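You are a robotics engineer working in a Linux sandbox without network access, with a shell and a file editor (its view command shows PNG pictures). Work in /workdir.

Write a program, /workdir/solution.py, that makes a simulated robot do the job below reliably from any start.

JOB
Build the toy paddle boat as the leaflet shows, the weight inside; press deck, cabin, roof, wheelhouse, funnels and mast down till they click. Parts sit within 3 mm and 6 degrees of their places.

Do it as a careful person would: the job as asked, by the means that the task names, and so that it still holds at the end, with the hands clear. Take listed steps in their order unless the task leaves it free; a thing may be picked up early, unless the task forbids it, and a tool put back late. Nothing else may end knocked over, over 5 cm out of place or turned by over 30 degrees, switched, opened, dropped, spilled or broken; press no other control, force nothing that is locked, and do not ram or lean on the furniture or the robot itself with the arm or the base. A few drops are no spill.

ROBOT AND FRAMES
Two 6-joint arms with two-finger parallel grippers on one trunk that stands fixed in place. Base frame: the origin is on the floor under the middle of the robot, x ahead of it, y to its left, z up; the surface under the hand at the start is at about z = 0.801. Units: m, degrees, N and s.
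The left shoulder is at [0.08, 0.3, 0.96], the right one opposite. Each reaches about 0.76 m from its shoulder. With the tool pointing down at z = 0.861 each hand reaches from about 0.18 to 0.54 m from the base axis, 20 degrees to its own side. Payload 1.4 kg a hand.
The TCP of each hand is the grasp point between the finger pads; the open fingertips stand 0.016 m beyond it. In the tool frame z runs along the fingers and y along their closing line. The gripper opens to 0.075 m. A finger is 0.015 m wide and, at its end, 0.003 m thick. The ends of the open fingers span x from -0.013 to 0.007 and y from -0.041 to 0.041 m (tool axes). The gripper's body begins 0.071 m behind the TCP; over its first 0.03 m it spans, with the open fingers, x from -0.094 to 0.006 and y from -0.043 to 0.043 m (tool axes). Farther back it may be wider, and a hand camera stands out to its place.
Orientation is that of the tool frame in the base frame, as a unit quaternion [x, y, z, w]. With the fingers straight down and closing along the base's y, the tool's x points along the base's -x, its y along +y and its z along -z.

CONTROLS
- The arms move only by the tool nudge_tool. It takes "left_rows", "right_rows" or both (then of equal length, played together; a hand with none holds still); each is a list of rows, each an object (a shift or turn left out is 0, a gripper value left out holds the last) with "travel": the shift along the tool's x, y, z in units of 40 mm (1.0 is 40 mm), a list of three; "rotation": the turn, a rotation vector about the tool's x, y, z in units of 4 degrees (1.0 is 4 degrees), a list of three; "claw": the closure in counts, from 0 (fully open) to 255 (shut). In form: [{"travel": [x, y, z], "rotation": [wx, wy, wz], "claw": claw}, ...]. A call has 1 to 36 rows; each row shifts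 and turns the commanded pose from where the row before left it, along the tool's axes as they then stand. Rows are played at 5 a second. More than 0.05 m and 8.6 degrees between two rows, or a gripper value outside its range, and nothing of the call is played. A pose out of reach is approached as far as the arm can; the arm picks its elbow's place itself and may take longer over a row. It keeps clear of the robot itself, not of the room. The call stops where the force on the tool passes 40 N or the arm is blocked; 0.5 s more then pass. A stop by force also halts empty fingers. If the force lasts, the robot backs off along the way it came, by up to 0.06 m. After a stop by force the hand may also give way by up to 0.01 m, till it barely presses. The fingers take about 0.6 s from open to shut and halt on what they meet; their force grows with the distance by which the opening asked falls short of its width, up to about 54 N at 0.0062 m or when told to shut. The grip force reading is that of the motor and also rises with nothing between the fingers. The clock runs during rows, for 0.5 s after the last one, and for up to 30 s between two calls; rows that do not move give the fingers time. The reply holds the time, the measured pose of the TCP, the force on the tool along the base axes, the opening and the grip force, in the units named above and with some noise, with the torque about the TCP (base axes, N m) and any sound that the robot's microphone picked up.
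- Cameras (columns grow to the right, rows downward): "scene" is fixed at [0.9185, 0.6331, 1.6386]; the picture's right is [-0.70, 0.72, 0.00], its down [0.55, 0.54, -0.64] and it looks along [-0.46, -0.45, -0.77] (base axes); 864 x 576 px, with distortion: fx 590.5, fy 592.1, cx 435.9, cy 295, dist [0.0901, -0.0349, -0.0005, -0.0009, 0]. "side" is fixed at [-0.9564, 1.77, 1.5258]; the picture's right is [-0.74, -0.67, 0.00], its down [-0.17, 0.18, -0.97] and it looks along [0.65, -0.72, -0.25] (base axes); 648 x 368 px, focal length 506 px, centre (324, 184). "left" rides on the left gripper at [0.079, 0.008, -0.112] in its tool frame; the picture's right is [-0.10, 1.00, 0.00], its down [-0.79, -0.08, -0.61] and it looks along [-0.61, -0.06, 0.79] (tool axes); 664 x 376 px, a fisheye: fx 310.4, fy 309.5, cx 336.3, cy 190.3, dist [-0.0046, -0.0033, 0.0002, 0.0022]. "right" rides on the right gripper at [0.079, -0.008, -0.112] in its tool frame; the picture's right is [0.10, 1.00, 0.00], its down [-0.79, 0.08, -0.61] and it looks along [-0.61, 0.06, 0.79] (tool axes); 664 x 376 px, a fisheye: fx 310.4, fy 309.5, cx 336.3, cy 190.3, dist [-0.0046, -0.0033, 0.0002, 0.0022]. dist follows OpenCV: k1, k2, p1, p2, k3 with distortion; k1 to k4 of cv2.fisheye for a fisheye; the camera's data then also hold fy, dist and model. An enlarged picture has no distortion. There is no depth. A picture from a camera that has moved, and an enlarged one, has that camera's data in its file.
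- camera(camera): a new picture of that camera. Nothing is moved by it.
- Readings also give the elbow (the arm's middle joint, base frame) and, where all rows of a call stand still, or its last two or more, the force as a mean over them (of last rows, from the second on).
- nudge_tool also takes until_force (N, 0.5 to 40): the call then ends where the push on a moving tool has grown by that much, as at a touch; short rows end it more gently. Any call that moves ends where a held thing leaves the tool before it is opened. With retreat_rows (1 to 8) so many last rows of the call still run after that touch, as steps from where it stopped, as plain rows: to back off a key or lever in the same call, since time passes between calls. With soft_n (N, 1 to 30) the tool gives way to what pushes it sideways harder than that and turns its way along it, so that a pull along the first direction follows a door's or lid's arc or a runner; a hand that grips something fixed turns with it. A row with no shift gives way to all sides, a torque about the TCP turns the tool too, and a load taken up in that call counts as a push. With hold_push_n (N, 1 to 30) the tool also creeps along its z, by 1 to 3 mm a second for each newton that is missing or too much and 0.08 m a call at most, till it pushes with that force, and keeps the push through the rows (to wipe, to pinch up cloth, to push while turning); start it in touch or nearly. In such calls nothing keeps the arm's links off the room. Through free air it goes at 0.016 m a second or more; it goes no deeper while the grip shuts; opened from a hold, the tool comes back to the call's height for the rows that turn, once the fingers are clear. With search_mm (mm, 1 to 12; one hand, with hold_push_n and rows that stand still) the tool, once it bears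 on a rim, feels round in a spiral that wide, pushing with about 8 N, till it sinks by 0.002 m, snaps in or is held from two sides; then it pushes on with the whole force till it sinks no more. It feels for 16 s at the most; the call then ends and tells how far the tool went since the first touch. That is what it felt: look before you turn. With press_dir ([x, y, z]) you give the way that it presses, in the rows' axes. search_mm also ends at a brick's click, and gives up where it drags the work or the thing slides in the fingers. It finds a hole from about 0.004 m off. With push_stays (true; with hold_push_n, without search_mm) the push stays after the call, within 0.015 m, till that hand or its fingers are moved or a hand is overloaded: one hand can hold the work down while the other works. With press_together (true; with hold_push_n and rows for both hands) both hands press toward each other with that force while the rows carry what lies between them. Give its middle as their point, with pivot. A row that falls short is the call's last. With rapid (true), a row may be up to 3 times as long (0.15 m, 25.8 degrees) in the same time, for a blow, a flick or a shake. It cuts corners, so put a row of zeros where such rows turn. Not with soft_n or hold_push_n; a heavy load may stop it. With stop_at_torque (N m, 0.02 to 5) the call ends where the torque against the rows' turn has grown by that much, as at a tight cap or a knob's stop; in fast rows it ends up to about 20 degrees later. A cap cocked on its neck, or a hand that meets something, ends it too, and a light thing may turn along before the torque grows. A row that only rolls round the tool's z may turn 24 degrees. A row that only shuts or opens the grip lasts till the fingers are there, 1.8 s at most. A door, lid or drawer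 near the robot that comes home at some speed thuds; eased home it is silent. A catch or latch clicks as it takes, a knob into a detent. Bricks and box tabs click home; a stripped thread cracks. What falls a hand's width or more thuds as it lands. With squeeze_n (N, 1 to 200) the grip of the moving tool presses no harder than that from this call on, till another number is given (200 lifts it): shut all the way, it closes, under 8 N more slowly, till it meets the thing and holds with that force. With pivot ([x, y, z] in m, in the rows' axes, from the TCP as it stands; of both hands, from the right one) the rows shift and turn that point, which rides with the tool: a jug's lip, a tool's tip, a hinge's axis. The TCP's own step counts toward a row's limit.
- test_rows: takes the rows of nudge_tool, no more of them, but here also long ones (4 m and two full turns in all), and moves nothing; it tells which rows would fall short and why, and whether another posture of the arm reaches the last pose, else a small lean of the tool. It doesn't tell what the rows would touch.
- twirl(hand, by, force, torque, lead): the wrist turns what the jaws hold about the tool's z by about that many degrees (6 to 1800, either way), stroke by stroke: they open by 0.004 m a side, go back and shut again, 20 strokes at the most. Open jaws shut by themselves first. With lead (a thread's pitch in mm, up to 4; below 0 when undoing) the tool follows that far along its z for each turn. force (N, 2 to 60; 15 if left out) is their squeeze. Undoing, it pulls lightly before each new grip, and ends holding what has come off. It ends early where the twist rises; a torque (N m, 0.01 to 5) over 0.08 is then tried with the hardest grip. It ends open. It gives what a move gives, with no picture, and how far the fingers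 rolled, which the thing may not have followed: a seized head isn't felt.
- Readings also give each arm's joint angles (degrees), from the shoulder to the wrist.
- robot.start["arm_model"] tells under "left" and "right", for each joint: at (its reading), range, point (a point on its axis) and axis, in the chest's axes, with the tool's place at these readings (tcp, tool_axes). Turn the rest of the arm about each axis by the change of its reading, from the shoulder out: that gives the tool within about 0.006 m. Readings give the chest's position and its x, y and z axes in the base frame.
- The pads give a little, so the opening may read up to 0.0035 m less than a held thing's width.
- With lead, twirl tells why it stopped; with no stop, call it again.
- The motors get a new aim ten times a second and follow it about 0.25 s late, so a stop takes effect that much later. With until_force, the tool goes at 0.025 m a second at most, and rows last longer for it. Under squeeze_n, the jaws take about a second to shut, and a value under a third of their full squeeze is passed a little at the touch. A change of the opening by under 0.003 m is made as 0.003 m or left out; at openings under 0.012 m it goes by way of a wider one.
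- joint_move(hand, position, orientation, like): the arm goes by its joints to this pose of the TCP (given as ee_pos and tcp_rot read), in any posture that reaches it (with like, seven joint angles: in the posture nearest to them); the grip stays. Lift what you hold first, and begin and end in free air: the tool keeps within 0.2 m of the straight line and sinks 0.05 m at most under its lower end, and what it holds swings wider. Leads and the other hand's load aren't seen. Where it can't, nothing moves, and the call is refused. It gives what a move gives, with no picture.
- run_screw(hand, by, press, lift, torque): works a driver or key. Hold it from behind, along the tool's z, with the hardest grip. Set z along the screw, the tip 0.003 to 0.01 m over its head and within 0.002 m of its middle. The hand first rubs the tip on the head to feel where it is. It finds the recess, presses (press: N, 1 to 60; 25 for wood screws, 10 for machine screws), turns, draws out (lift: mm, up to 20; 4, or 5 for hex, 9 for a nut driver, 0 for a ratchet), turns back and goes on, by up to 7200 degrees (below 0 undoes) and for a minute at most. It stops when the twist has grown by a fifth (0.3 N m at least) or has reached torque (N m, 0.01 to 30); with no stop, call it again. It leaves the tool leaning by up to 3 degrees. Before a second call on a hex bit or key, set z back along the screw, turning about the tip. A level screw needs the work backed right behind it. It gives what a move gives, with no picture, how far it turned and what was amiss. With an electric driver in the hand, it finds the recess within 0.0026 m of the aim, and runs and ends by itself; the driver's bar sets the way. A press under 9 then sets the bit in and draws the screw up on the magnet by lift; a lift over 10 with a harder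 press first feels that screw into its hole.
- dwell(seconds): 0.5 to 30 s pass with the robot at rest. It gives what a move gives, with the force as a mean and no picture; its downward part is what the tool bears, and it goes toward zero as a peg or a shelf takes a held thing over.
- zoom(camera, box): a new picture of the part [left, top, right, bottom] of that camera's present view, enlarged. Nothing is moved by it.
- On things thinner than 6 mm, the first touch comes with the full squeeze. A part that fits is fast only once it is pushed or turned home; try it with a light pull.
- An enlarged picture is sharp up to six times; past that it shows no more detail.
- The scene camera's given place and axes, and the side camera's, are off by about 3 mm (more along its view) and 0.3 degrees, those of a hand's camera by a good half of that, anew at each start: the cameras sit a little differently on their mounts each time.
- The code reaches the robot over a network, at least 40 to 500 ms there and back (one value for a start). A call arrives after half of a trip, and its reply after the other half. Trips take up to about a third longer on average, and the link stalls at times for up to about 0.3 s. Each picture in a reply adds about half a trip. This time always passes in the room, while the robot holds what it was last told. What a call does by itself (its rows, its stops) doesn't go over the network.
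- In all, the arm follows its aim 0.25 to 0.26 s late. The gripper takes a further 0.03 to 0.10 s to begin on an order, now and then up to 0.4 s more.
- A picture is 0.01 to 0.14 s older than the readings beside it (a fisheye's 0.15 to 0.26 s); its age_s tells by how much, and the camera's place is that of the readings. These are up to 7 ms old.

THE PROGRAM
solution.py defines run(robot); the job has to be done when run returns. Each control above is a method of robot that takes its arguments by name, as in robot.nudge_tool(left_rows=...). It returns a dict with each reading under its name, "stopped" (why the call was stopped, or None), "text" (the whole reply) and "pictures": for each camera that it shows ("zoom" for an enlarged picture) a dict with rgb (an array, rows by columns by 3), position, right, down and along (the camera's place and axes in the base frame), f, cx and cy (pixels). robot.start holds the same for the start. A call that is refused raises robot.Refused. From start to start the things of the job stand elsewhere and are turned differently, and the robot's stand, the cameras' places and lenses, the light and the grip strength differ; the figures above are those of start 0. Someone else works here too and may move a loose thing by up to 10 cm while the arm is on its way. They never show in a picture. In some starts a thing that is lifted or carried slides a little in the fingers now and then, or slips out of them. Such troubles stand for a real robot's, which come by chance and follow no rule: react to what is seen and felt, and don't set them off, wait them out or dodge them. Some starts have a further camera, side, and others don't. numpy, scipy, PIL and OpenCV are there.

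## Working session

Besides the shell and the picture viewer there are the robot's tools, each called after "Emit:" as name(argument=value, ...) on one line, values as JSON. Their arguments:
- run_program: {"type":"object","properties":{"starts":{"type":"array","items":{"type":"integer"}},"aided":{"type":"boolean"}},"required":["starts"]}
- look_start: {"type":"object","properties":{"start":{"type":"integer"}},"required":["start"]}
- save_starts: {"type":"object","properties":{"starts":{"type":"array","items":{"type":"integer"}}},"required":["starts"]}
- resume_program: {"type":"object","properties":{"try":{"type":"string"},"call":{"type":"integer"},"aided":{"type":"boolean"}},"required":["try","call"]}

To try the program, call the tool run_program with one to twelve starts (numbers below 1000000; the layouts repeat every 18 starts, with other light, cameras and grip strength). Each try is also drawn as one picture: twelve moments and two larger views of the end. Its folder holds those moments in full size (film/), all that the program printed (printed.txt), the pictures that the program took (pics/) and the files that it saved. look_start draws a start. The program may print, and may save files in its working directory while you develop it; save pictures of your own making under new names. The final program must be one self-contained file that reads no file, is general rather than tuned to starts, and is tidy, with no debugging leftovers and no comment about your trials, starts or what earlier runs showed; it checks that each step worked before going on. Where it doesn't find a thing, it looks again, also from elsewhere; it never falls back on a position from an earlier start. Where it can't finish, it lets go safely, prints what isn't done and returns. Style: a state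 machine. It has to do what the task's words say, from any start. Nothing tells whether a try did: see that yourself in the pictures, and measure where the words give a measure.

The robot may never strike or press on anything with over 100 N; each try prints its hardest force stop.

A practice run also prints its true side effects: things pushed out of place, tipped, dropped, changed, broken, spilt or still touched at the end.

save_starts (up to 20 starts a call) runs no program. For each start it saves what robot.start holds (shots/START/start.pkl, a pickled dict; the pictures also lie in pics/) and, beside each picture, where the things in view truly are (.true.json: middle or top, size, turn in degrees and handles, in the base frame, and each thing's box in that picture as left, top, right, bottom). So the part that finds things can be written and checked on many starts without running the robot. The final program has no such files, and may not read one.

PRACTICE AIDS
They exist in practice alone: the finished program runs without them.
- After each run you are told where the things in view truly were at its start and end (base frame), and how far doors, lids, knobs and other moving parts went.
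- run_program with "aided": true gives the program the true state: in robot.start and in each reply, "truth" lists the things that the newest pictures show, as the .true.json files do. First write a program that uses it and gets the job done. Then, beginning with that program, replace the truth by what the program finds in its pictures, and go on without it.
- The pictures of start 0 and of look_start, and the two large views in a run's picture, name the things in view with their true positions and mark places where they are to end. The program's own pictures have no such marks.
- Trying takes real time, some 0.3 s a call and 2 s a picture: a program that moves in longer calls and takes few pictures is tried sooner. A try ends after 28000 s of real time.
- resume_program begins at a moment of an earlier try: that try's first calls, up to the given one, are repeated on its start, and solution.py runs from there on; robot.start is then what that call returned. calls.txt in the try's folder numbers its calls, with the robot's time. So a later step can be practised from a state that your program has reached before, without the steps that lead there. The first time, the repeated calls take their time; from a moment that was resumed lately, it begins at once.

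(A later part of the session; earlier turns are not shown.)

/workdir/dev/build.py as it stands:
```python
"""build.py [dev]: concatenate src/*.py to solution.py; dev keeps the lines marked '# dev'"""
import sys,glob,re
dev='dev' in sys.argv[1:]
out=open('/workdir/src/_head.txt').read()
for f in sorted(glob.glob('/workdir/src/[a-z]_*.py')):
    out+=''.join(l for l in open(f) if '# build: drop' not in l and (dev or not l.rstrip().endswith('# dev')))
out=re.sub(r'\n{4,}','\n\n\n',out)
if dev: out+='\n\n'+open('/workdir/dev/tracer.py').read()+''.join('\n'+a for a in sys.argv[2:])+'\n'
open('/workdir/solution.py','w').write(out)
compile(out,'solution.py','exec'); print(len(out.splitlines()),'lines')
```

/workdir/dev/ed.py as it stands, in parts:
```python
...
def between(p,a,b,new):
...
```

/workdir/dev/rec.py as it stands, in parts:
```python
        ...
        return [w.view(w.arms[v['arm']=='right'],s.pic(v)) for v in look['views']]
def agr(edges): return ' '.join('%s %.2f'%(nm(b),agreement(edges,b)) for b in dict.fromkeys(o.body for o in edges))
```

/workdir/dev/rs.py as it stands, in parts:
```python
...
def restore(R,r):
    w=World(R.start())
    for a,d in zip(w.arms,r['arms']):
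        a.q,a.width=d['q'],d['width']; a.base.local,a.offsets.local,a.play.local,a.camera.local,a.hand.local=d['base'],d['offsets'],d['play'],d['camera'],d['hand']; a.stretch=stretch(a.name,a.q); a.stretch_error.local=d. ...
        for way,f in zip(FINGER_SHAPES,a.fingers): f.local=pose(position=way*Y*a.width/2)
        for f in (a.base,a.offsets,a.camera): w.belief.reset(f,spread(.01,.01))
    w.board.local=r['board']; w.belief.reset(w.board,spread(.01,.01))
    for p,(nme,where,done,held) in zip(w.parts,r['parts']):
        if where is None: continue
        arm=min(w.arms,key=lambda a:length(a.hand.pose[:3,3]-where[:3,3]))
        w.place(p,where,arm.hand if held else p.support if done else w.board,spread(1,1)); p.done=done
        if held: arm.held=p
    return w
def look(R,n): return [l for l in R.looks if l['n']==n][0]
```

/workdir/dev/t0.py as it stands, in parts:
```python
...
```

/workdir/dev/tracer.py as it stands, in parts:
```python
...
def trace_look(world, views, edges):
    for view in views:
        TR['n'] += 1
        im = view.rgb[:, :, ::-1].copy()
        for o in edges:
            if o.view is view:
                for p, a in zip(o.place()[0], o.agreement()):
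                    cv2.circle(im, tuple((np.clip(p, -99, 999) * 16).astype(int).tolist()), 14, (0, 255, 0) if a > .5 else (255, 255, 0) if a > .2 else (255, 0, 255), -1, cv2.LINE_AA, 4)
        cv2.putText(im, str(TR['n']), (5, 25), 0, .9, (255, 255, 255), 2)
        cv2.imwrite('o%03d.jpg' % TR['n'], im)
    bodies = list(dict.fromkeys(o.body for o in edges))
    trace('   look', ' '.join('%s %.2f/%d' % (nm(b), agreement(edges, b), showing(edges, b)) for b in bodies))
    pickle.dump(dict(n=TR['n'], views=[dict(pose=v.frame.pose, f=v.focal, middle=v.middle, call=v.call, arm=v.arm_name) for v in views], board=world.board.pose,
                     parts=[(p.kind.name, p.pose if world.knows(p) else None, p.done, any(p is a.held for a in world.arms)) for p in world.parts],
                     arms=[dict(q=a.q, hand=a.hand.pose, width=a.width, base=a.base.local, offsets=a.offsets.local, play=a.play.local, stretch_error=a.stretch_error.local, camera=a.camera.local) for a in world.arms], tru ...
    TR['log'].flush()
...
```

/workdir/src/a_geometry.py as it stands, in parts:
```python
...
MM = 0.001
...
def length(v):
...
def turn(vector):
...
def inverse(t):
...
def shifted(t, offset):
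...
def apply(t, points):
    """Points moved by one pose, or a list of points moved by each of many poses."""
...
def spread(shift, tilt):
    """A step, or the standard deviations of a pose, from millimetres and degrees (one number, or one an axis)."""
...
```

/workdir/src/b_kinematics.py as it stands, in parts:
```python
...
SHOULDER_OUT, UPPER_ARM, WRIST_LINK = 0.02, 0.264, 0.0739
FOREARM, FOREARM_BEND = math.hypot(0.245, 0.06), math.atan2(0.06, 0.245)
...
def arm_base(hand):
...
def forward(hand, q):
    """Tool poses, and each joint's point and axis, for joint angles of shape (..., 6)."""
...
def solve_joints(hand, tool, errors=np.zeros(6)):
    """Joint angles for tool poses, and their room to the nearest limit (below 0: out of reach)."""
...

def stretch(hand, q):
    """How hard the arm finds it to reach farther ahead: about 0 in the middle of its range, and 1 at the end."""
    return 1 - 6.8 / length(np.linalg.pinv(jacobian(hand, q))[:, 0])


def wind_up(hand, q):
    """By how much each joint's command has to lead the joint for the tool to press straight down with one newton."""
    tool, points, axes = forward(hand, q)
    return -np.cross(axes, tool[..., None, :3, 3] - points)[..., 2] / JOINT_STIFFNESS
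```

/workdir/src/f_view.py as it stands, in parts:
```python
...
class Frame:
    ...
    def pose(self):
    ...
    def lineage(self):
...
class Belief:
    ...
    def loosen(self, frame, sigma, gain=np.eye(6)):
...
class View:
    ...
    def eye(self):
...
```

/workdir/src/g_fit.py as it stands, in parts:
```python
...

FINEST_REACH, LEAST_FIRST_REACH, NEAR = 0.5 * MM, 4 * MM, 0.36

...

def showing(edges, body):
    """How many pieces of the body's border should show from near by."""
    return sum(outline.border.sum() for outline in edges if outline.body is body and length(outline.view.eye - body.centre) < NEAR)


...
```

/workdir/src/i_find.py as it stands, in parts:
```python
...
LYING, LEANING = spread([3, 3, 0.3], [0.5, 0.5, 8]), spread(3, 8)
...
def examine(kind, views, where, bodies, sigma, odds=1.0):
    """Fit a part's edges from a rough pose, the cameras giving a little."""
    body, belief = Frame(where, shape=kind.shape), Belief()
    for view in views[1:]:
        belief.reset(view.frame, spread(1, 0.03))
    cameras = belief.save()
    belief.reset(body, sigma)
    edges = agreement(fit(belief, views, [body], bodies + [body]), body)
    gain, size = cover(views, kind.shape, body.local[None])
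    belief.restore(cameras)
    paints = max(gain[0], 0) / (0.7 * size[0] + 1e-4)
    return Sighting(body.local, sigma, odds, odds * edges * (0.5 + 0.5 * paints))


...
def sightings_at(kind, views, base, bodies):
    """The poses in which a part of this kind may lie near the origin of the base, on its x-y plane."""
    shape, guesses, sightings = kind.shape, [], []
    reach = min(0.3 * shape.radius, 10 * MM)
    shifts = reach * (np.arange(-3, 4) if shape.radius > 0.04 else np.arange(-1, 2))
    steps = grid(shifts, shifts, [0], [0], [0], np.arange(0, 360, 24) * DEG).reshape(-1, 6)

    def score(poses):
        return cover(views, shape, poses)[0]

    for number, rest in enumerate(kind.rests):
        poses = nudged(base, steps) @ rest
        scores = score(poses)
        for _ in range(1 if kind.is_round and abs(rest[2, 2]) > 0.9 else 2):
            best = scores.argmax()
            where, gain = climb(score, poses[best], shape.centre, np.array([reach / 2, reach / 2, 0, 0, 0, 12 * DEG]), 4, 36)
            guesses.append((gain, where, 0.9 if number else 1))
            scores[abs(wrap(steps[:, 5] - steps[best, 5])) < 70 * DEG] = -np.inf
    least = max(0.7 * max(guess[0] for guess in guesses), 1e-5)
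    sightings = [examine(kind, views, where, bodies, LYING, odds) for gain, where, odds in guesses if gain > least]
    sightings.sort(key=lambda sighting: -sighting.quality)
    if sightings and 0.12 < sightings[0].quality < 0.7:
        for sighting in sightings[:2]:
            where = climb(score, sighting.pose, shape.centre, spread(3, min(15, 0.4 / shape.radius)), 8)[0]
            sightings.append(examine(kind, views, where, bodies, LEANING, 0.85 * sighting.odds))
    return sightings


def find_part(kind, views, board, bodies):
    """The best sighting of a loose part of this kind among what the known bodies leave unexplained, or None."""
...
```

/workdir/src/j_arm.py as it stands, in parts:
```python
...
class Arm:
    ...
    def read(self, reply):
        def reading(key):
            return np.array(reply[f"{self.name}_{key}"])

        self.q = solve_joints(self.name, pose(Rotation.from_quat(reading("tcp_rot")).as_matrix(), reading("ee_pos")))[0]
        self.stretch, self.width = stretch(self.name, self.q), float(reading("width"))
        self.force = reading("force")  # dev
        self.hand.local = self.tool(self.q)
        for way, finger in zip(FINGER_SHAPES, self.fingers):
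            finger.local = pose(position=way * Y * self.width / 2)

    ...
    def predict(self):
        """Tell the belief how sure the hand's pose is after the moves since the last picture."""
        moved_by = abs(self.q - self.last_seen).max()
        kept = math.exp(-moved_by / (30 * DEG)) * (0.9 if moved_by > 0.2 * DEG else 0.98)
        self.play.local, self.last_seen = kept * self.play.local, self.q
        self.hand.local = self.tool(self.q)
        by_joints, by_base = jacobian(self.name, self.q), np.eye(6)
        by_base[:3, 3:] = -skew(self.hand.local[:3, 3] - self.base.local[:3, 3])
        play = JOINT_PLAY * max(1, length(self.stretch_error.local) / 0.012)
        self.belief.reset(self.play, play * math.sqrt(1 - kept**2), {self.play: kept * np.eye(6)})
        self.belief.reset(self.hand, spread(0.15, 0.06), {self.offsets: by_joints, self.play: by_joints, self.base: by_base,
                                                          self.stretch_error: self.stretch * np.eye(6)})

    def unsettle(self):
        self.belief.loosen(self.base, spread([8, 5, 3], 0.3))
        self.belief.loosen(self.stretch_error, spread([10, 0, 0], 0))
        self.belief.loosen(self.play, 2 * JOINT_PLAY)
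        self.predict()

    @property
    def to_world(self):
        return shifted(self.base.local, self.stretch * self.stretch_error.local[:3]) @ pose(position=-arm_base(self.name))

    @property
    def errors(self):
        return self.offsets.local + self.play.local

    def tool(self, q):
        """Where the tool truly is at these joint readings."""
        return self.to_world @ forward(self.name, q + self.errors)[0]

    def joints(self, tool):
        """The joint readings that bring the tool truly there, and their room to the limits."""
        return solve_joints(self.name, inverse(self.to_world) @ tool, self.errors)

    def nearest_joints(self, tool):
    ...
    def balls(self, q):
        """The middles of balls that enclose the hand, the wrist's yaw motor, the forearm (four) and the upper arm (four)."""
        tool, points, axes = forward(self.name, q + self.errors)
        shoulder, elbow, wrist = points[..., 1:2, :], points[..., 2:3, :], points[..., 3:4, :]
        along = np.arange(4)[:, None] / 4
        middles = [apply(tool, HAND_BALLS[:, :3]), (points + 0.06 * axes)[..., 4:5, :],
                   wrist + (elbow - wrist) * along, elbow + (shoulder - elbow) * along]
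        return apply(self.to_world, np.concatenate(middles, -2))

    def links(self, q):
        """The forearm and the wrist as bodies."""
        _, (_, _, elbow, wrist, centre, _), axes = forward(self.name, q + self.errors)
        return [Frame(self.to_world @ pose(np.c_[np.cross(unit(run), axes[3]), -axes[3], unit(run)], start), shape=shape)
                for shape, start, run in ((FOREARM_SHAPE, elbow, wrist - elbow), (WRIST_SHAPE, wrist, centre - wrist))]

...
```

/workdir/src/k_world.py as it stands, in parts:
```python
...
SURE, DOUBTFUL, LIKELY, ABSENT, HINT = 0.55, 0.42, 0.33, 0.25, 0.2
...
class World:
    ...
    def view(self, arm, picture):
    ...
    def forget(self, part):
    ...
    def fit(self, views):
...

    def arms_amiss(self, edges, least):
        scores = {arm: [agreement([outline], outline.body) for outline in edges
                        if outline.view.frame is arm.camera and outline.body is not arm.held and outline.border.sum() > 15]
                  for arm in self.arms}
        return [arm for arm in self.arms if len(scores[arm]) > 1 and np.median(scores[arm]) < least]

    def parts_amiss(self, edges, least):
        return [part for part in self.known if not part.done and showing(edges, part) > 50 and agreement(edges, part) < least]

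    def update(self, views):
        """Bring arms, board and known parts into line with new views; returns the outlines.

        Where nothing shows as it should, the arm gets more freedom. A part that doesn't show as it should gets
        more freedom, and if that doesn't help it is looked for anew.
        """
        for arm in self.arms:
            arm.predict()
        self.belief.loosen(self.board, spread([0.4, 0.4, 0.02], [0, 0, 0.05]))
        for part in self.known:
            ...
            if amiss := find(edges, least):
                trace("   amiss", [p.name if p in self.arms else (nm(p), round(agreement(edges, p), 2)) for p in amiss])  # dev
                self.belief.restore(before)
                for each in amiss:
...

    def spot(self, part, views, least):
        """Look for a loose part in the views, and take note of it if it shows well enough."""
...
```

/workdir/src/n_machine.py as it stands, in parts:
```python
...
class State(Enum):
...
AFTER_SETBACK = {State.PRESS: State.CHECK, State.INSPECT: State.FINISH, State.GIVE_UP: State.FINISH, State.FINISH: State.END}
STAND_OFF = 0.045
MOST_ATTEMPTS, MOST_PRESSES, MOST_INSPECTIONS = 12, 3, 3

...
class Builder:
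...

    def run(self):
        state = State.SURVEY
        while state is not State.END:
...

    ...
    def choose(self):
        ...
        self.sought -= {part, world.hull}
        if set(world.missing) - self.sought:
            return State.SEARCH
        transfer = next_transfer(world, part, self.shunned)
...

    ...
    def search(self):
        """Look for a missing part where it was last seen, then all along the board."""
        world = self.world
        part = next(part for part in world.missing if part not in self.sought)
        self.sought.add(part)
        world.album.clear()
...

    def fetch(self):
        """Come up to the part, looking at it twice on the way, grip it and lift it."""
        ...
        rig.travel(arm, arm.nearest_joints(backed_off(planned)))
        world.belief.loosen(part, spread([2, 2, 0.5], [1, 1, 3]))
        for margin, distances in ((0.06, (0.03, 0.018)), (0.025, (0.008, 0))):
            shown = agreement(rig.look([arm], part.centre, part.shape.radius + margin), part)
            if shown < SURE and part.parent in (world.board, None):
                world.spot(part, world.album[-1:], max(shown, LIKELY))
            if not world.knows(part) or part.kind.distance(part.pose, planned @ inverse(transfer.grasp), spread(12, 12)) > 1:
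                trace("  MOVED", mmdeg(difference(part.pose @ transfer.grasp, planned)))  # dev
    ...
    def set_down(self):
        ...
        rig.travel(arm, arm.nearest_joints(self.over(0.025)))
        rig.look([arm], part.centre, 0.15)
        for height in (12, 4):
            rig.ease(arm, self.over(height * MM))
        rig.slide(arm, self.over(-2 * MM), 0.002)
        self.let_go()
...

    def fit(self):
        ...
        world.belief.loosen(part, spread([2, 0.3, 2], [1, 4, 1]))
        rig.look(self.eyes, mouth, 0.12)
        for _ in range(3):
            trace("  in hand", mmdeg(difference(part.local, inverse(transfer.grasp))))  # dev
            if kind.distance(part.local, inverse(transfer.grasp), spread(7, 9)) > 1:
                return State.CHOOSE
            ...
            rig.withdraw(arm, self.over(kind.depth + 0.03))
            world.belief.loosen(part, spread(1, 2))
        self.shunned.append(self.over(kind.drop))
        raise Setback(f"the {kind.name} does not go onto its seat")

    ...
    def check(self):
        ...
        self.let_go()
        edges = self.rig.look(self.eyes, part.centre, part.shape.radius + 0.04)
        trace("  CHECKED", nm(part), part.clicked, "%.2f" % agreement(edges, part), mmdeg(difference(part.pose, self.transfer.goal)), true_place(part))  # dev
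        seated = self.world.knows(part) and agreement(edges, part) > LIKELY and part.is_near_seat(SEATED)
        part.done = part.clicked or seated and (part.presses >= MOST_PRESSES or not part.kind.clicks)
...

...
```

```bash
cd /workdir; cat > /tmp/e.py <<'E'
import sys; sys.path.insert(0,'/workdir/dev'); from ed import *
between('b_kinematics.py','def stretch(hand, q):','def wind_up','''def stretch(q):
    """How hard the arm finds it to reach farther ahead: about 0 in the middle of its range, and 1 at the end."""
    yaw, upper, fore = q[..., :1], q[..., 1:2], q[..., 1:2] + q[..., 2:3] - FOREARM_BEND
    first, second = np.sin(fore) / UPPER_ARM, np.sin(upper) / FOREARM
    out = np.maximum(SHOULDER_OUT + UPPER_ARM * np.sin(upper) + FOREARM * np.sin(fore), 0.25)
    bending = (first**2 + second**2 + (first + second) ** 2) * (np.cos(yaw) / np.sin(fore - upper)) ** 2
    return np.maximum(1 - 6.8 / np.sqrt(bending + 2 * (np.sin(yaw) / out) ** 2), -0.5)


''')
sub('j_arm.py','''        self.stretch, self.width = stretch(self.name, self.q), float(reading("width"))
''','''        self.width = float(reading("width"))
''','self.stretch_error: self.stretch * np.eye(6)}','self.stretch_error: stretch(self.q) * np.eye(6)}',
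'''        return shifted(self.base.local, self.stretch * self.stretch_error.local[:3]) @ pose(position=-arm_base(self.name))
''','''        return self.base.local @ pose(position=-arm_base(self.name))
''','''    def tool(self, q):
        """Where the tool truly is at these joint readings."""
        return self.to_world @ forward(self.name, q + self.errors)[0]
''','''    def drift(self, q):
        return stretch(q) * self.stretch_error.local[:3]

    def tool(self, q):
        """Where the tool truly is at these joint readings."""
        return self.to_world @ shifted(forward(self.name, q + self.errors)[0], self.drift(q))
''','''        return solve_joints(self.name, inverse(self.to_world) @ tool, self.errors)
''','''        tool, q = inverse(self.to_world) @ tool, self.q
        for _ in range(2 + int(length(self.stretch_error.local) / 0.01)):
            q, room = solve_joints(self.name, shifted(tool, -self.drift(q)), self.errors)
        return q, room
''','''        return apply(self.to_world, np.concatenate(middles, -2))''','''        return apply(self.to_world, np.concatenate(middles, -2) + self.drift(q)[..., None, :])''',
'''        _, (_, _, elbow, wrist, centre, _), axes = forward(self.name, q + self.errors)
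''','''        _, points, axes = forward(self.name, q + self.errors)
        elbow, wrist, centre = points[2:5] + self.drift(q)
''')
between('g_fit.py','def showing(edges, body):',None,'''def showing(edges):
    """How many pieces of border should show from near by."""
    return sum(outline.border.sum() for outline in edges
               if length(outline.view.eye - outline.body.centre) < NEAR + 2 * outline.body.shape.radius)


def agreement(edges):
    """From 0 to 1, how well the pictures bear out the edges. Those within one paint often show faintly."""
    found = sum(outline.agreement() @ np.where(outline.border, 1, 0.6) for outline in edges)
    return found / (4 + sum(np.where(outline.border, 1, 0.35).sum() for outline in edges))


def edges_of(body, edges):
    """The outlines of a body and of all that rides on it."""
    return [outline for outline in edges if body in outline.body.lineage()]
''')
sub('g_fit.py','4 * MM, 0.36','4 * MM, 0.33')
sub('i_find.py','agreement(fit(belief, views, [body], bodies + [body]), body)','agreement(fit(belief, views, [body], bodies + [body]))',
'''    sightings.sort(key=lambda sighting: -sighting.quality)
    if sightings and 0.12 < sightings[0].quality < 0.7:
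''','''    sightings.sort(key=lambda sighting: -sighting.quality)
    if not sightings or sightings[0].quality < 0.12:
        return sightings
    middle = pose(position=apply(sightings[0].pose, shape.centre))
    end_for_end = middle @ pose(turn(Z * math.pi)) @ inverse(middle) @ sightings[0].pose
    sightings.append(examine(kind, views, end_for_end, bodies, LYING, sightings[0].odds))
    sightings.sort(key=lambda sighting: -sighting.quality)
    if sightings[0].quality < 0.7:
''')
between('k_world.py','    def arms_amiss(self','    def update(self','''    def arms_amiss(self, edges, least):
        """The arms whose camera shows several things where they shouldn't be, and fewer where they should."""
        things = [edges_of(part, edges) for part in self.loose] + [[outline for outline in edges if outline.body is self.board]]
        amiss = []
        for arm in self.arms:
            seen = [[outline for outline in thing if outline.view.frame is arm.camera] for thing in things]
            wrong = [agreement(thing) < least for thing in seen if sum(outline.border.sum() for outline in thing) > 15]
            amiss += [arm] if sum(wrong) > max(1, len(wrong) / 2) else []
        return amiss

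    def parts_amiss(self, edges, least):
        """The parts that don't show as they should. The less there is to see of one, the worse that has to be."""
        seen = {part: min(showing(edges_of(part, edges)) / 50, 1) for part in self.loose}
        return [part for part in self.loose if seen[part] > 0.5 and agreement(edges_of(part, edges)) < least * seen[part]]

''')
sub('k_world.py','''    @property
    def missing(self):''','''    @property
    def loose(self):
        """The known parts that are not yet built in; the hull is always among them."""
        return [part for part in self.known if not part.done]

    @property
    def missing(self):''','round(agreement(edges, p), 2)','round(agreement(edges_of(p, edges)), 2)')
sub('n_machine.py','''            shown = agreement(rig.look([arm], part.centre, part.shape.radius + margin), part)
            if shown < SURE and part.parent in (world.board, None):
                world.spot(part, world.album[-1:], max(shown, LIKELY))
''','''            self.identify(part, rig.look([arm], part.centre, part.shape.radius + margin))
''','''    def fetch(self):''','''    def identify(self, part, edges):
        """Spot a loose part anew if it shows poorly. The more attempts have failed, the less is asked of it."""
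        world, shown = self.world, agreement(edges_of(part, edges))
        least = DOUBTFUL if self.attempts < 5 else ABSENT
        if shown < SURE and part.parent in (world.board, None):
            if not world.spot(part, world.album[-1:], max(shown, least, LIKELY)) and shown < least:
                world.forget(part)

    def fetch(self):''','"%.2f" % agreement(edges, part)','"%.2f" % agreement(edges)','agreement(edges, part) > LIKELY','agreement(edges) > LIKELY',
'edges = self.rig.look(self.eyes, part.centre, part.shape.radius + 0.04)','edges = edges_of(part, self.rig.look(self.eyes, part.centre, part.shape.radius + 0.04))',
'''        rig.look(self.eyes, mouth, 0.12)
        for _ in range(3):
''','''        for _ in range(3):
            rig.look(self.eyes, mouth, 0.12)
''','''            world.belief.loosen(part, spread(1, 2))
        self.shunned''','''            world.belief.loosen(part, spread(1, 2))
            world.belief.loosen(world.hull, NUDGED)
        self.shunned''','world.belief.loosen(part, spread([2, 2, 0.5], [1, 1, 3]))','world.belief.loosen(part, NUDGED)',
'STAND_OFF = 0.045\n','STAND_OFF, NUDGED = 0.045, spread([2, 2, 0.5], [1, 1, 3])\n')
sub('/workdir/dev/tracer.py',"agreement(edges, b), showing(edges, b))","agreement([o for o in edges if o.body is b]), showing([o for o in edges if o.body is b]))")
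sub('/workdir/dev/rec.py',"agreement(edges,b)","agreement([o for o in edges if o.body is b])")
for f in ('rs.py','rw.py','t31.py'): sub('/workdir/dev/'+f," a.stretch=stretch(a.name,a.q);","")
E
python /tmp/e.py; python dev/build.py dev; cat dev/t35.py; cd dev; sed -i 's/^s0=.*//; s/^d=st.*/d=st(Q)-stretch(Q)[:,0]; print(np.percentile(d,[0,1,5,50,95,99,100]))/' t0.py; timeout 100 python t0.py
```

```text
2441 lines
# replay a whole run's pictures through the present estimator; parts appear/move as recorded
from rec import *
import k_world
k_world.trace=lambda *a: print('     ',*a); k_world.nm=nm
R=Rec(int(sys.argv[1]),int(sys.argv[2])); w=World(R.start()); L=R.looks
for l,a in zip(L,w.arms): w.gauge_camera(a,R.views(w,l)[0])
w.locate_board(R.views(w,L[2]))
for prev,l in zip(L[2:],L[3:]):
    if l['n']>int(sys.argv[3]): break
    V=R.views(w,l)
    for p,(name,where,done,held),(_,was,_,_) in zip(w.parts,l['parts'],prev['parts']):
        if where is None: continue
        k=int(np.argmin([length(a['hand'][:3,3]-where[:3,3]) for a in l['arms']])); arm=w.arms[k]
        if held and arm.held is not p: arm.held=p; w.place(p,arm.hand.pose@inverse(l['arms'][k]['hand'])@where,arm.hand,spread(1.5,2))
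        elif not held and any(a.held is p for a in w.arms):
            for a in w.arms: a.held=None
            w.place(p,w.hull.pose@inverse(l['parts'][0][1])@where,p.support if where[2,3]>l['board'][2,3]+.02 else w.board,spread(2,3))
        elif not w.knows(p): w.place(p,w.board.pose@inverse(l['board'])@where,w.board,spread(2,2))
        p.done=done
    pre=[a.hand.pose for a in w.arms]; E=w.update(V)
    print(l['n'],' '.join('%s %s'%(a.name[0],(difference(a.hand.pose,h)[:3]/MM).round(1)) for a,h in zip(w.arms,pre) if any(v.arm_name==a.name for v in V)),np.array([a.stretch_error.local[0]/MM for a in w.arms]).round(),agr(E)[:90])
[-0.36 -0.18 -0.06 -0.    0.02  0.13  0.15]
```

```bash
cd /workdir; cat > /tmp/e.py <<'E'
import sys; sys.path.insert(0,'/workdir/dev'); from ed import *
between('k_world.py','        things = [edges_of(part, edges) for part in self.loose]','        return amiss','''        amiss = []
        for arm in self.arms:
            seen = [outline for outline in edges if outline.view.frame is arm.camera and arm.hand not in outline.body.lineage()]
            things = [edges_of(part, seen) for part in self.loose] + [[outline] for outline in seen if outline.body is self.board]
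            wrong = [agreement(thing) < least for thing in things if sum(outline.border.sum() for outline in thing) > 15]
            if sum(wrong) > max(1, len(wrong) / 2):
                amiss.append(arm)
''')
E
python /tmp/e.py; python dev/build.py dev; cd dev; timeout 300 python t35.py 21 6 208 > /tmp/o0; grep -c . /tmp/o0; grep -B0 -A1 amiss /tmp/o0 | cut -c1-170; tail -12 /tmp/o0 | cut -c1-170
```

```text
2442 lines
142
         amiss [('hull', np.float64(0.06))]
10 l [-9.1 -2.7 -2.6] [-24.   6.] board 0.60 hull 0.97 deck 0.82 flag 1.03
         amiss [('ring', np.float64(0.25))]
11 l [3.2 5.4 0.2] [-25.   6.] board 0.76 hull 0.88 ring 0.74 wheelho 0.67
--
         amiss [('wheelho', np.float64(0.34))]
37 l [-0.3 -0.6  0.7] r [ 0. -0.  0.] [-30.   3.] hull 0.82 weight 0.86 wheelho 0.36 funnel 0.65 board 0.61 deck 0.81 flag 0.34
--
         amiss [('hull', np.float64(0.06))]
         amiss [('hull', np.float64(0.09))]
190 l [12.4  6.4  4.1] [-29.   1.] board 0.82 flag 0.59
--
         amiss [('hull', np.float64(0.13))]
192 r [-0.  -0.2 -0.6] [-28.   1.] board 0.78 hull 0.28 deck 0.25 flag 0.85
--
         amiss [('hull', np.float64(0.05))]
         amiss [('hull', np.float64(0.1))]
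195 l [ 1.1  1.3 -0.4] r [-0.9  1.1  1.1] [-28.   1.] board 0.72 flag 0.84
         amiss [('hull', np.float64(0.25))]
197 l [-0.   0.4  0.2] r [ 0.5 -1.7  0.3] [-28.   1.] hull 0.78 deck 0.77 roof 0.76 mast 0.79 flag 0.82 board 0.73 wheelho 0.83
193 r [ 0.2 -0.3 -0.2] [-28.   1.] board 0.62 flag 0.84
         amiss [('hull', np.float64(0.05))]
         amiss [('hull', np.float64(0.1))]
195 l [ 1.1  1.3 -0.4] r [-0.9  1.1  1.1] [-28.   1.] board 0.72 flag 0.84
         amiss [('hull', np.float64(0.25))]
197 l [-0.   0.4  0.2] r [ 0.5 -1.7  0.3] [-28.   1.] hull 0.78 deck 0.77 roof 0.76 mast 0.79 flag 0.82 board 0.73 wheelho 0.83
199 l [-0.1 -0.2 -0.1] r [-0.3  0.5 -0.6] [-28.   1.] hull 0.85 deck 0.78 roof 0.86 wheelho 0.84 mast 0.84 flag 0.82 board 0.77
201 l [ 0.   0.1 -0. ] r [-0.1  0.   0. ] [-28.   2.] hull 0.86 deck 0.79 roof 0.88 wheelho 0.84 mast 0.81 flag 0.83 board 0.73
203 l [-0.1  0.1 -0.1] r [ 0.2 -0.2 -0. ] [-28.   2.] hull 0.85 deck 0.78 roof 0.88 wheelho 0.84 mast 0.82 flag 0.83 board 0.74
205 l [0.1 0.1 0. ] r [-0.1 -0.   0. ] [-28.   2.] hull 0.76 deck 0.78 roof 0.89 wheelho 0.84 mast 0.82 flag 0.80 board 0.78
207 l [-0.  -0.2  0. ] r [-0.   0.2  0.2] [-28.   1.] hull 0.07 deck 0.67 roof 0.87 wheelho 0.84 mast 0.84 flag 0.81 board 0.80 funnel 0.28
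208 r [0.2 0.4 0.5] [-28.   2.] board 0.78 flag 0.88
```

```bash
cd /workdir; for f in runs/*/out.txt; do grep -B3 -E "SETBACK.*(left the|slip|lost|held)" $f | sed -E 's/ +/ /g' | grep -Ev "TEXT" | cut -c1-110 | sed "s|^|$(echo $f | cut -d/ -f2) |"; done | head -60; ls runs/*/out.txt | wc -l
```

```text
014_start5  143 c81 p31 FIT deck
014_start5  147 c82 p31 travel left [-57.6 46.6 64. 24.3 -2. -0.5] shortfall 0.0
014_start5  149 c83 p31 SETBACK the left arm was stopped: stopped in row 6 (left hand): the held thing left the tool; the
021_start19  453 c269 p83 FIT funnel
021_start19  460 c270 p83 travel right [ 50.2 24.3 104.7 2.7 -64.3 -40.5] shortfall 0.0
021_start19  464 c271 p83 SETBACK the right arm was stopped in row 13 (right hand): the held thing left the tool; the comm
71
```

```bash
cd /workdir; grep -h "SETBACK" runs/01[3-9]*/out.txt runs/02*/out.txt | sed -E 's/^ *[0-9]+ c[0-9]+ p[0-9]+ //' | cut -c1-90 | sort | uniq -c | sort -rn; grep -H "in hand" runs/01[7-9]*/out.txt runs/02*/out.txt | python -c "
import sys,re,numpy as np
for l in sys.stdin:
    v=np.array(re.search(r'\[(.*?)\]',l).group(1).split(),float)
    if np.linalg.norm(v[:3])>4.5 or np.linalg.norm(v[3:])>6: print(' '.join(l.split())[5:])
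" | head -30
```

```text
      8 SETBACK the boat is not where it was
      7 SETBACK the deck does not go onto its seat
      5 SETBACK there is no free way for the left arm
      4 SETBACK the flag does not go onto its seat
      3 SETBACK the weight does not go onto its seat
      2 SETBACK the mast does not go onto its seat
      1 SETBACK the right arm was stopped in row 13 (right hand): the held thing left the tool; th
      1 SETBACK the left arm was stopped: stopped in row 6 (left hand): the held thing left the to
      1 SETBACK the left arm was stopped: stopped in row 4 (left hand): the arm was blocked; the c
      1 SETBACK the fingers missed the funnel
      1 SETBACK something keeps the hand from the life ring
      1 SETBACK something keeps the hand from the cabin
018_start1/out.txt: 451 c290 p90 in hand [-0. -0.3 1.9 -6.8 -0.8 -2.5]
018_start1/out.txt: 463 c302 p94 in hand [ 0. -0.3 1.9 -7.2 -0.9 -2.6]
018_start1/out.txt: 652 c434 p134 in hand [ 0.7 0.1 -1.1 -17.6 -7.1 -13.6]
018_start17/out.txt: 592 c319 p111 in hand [ 2.1 -1.8 6.9 -1.1 1.6 -4.3]
018_start7/out.txt: 431 c209 p66 in hand [ 1. -0.1 5. 0.2 -2.6 0.1]
020_start0/out.txt: 289 c165 p52 in hand [-1.5 -0.2 -5.8 0.1 -1.7 -1.2]
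020_start6/out.txt: 509 c289 p94 in hand [ 4. -2.7 -2.4 -13.4 -1.6 -1.4]
020_start9/out.txt: 209 c116 p39 in hand [ 3.1 -0.2 3.5 -0.1 1.2 0.5]
021_start22/out.txt: 621 c369 p115 in hand [-1.7 -0.1 4.7 0.1 5.8 -0. ]
021_start32/out.txt: 113 c63 p23 in hand [ 0.8 0. 5.4 0.2 -2.5 -0.1]
021_start33/out.txt: 171 c82 p26 in hand [ 5.2 0.1 -2.7 0.2 0.5 0.1]
021_start34/out.txt: 589 c388 p119 in hand [ 0.2 -0.1 -4.6 0.3 0.3 -0.1]
```

```bash
cd /workdir; cat > /tmp/e.py <<'E'
import sys; sys.path.insert(0,'/workdir/dev'); from ed import *
sub('n_machine.py','''        rig.look([arm], part.centre, 0.15)
''','''        rig.look([arm], part.centre, 0.15)
        if self.lost:
            return State.CHOOSE
''','''        if set(world.missing) - self.sought:
''','''        if self.lost:
''','''        part = next(part for part in world.missing if part not in self.sought)
''','''        part = self.lost[0]
''','''    def run(self):
        state''','''    @property
    def lost(self):
        """The missing parts that have not been searched for yet."""
        return [part for part in self.world.missing if part not in self.sought]

    def run(self):
        state''')
E
python /tmp/e.py; python dev/build.py dev
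```

```text
2449 lines
```

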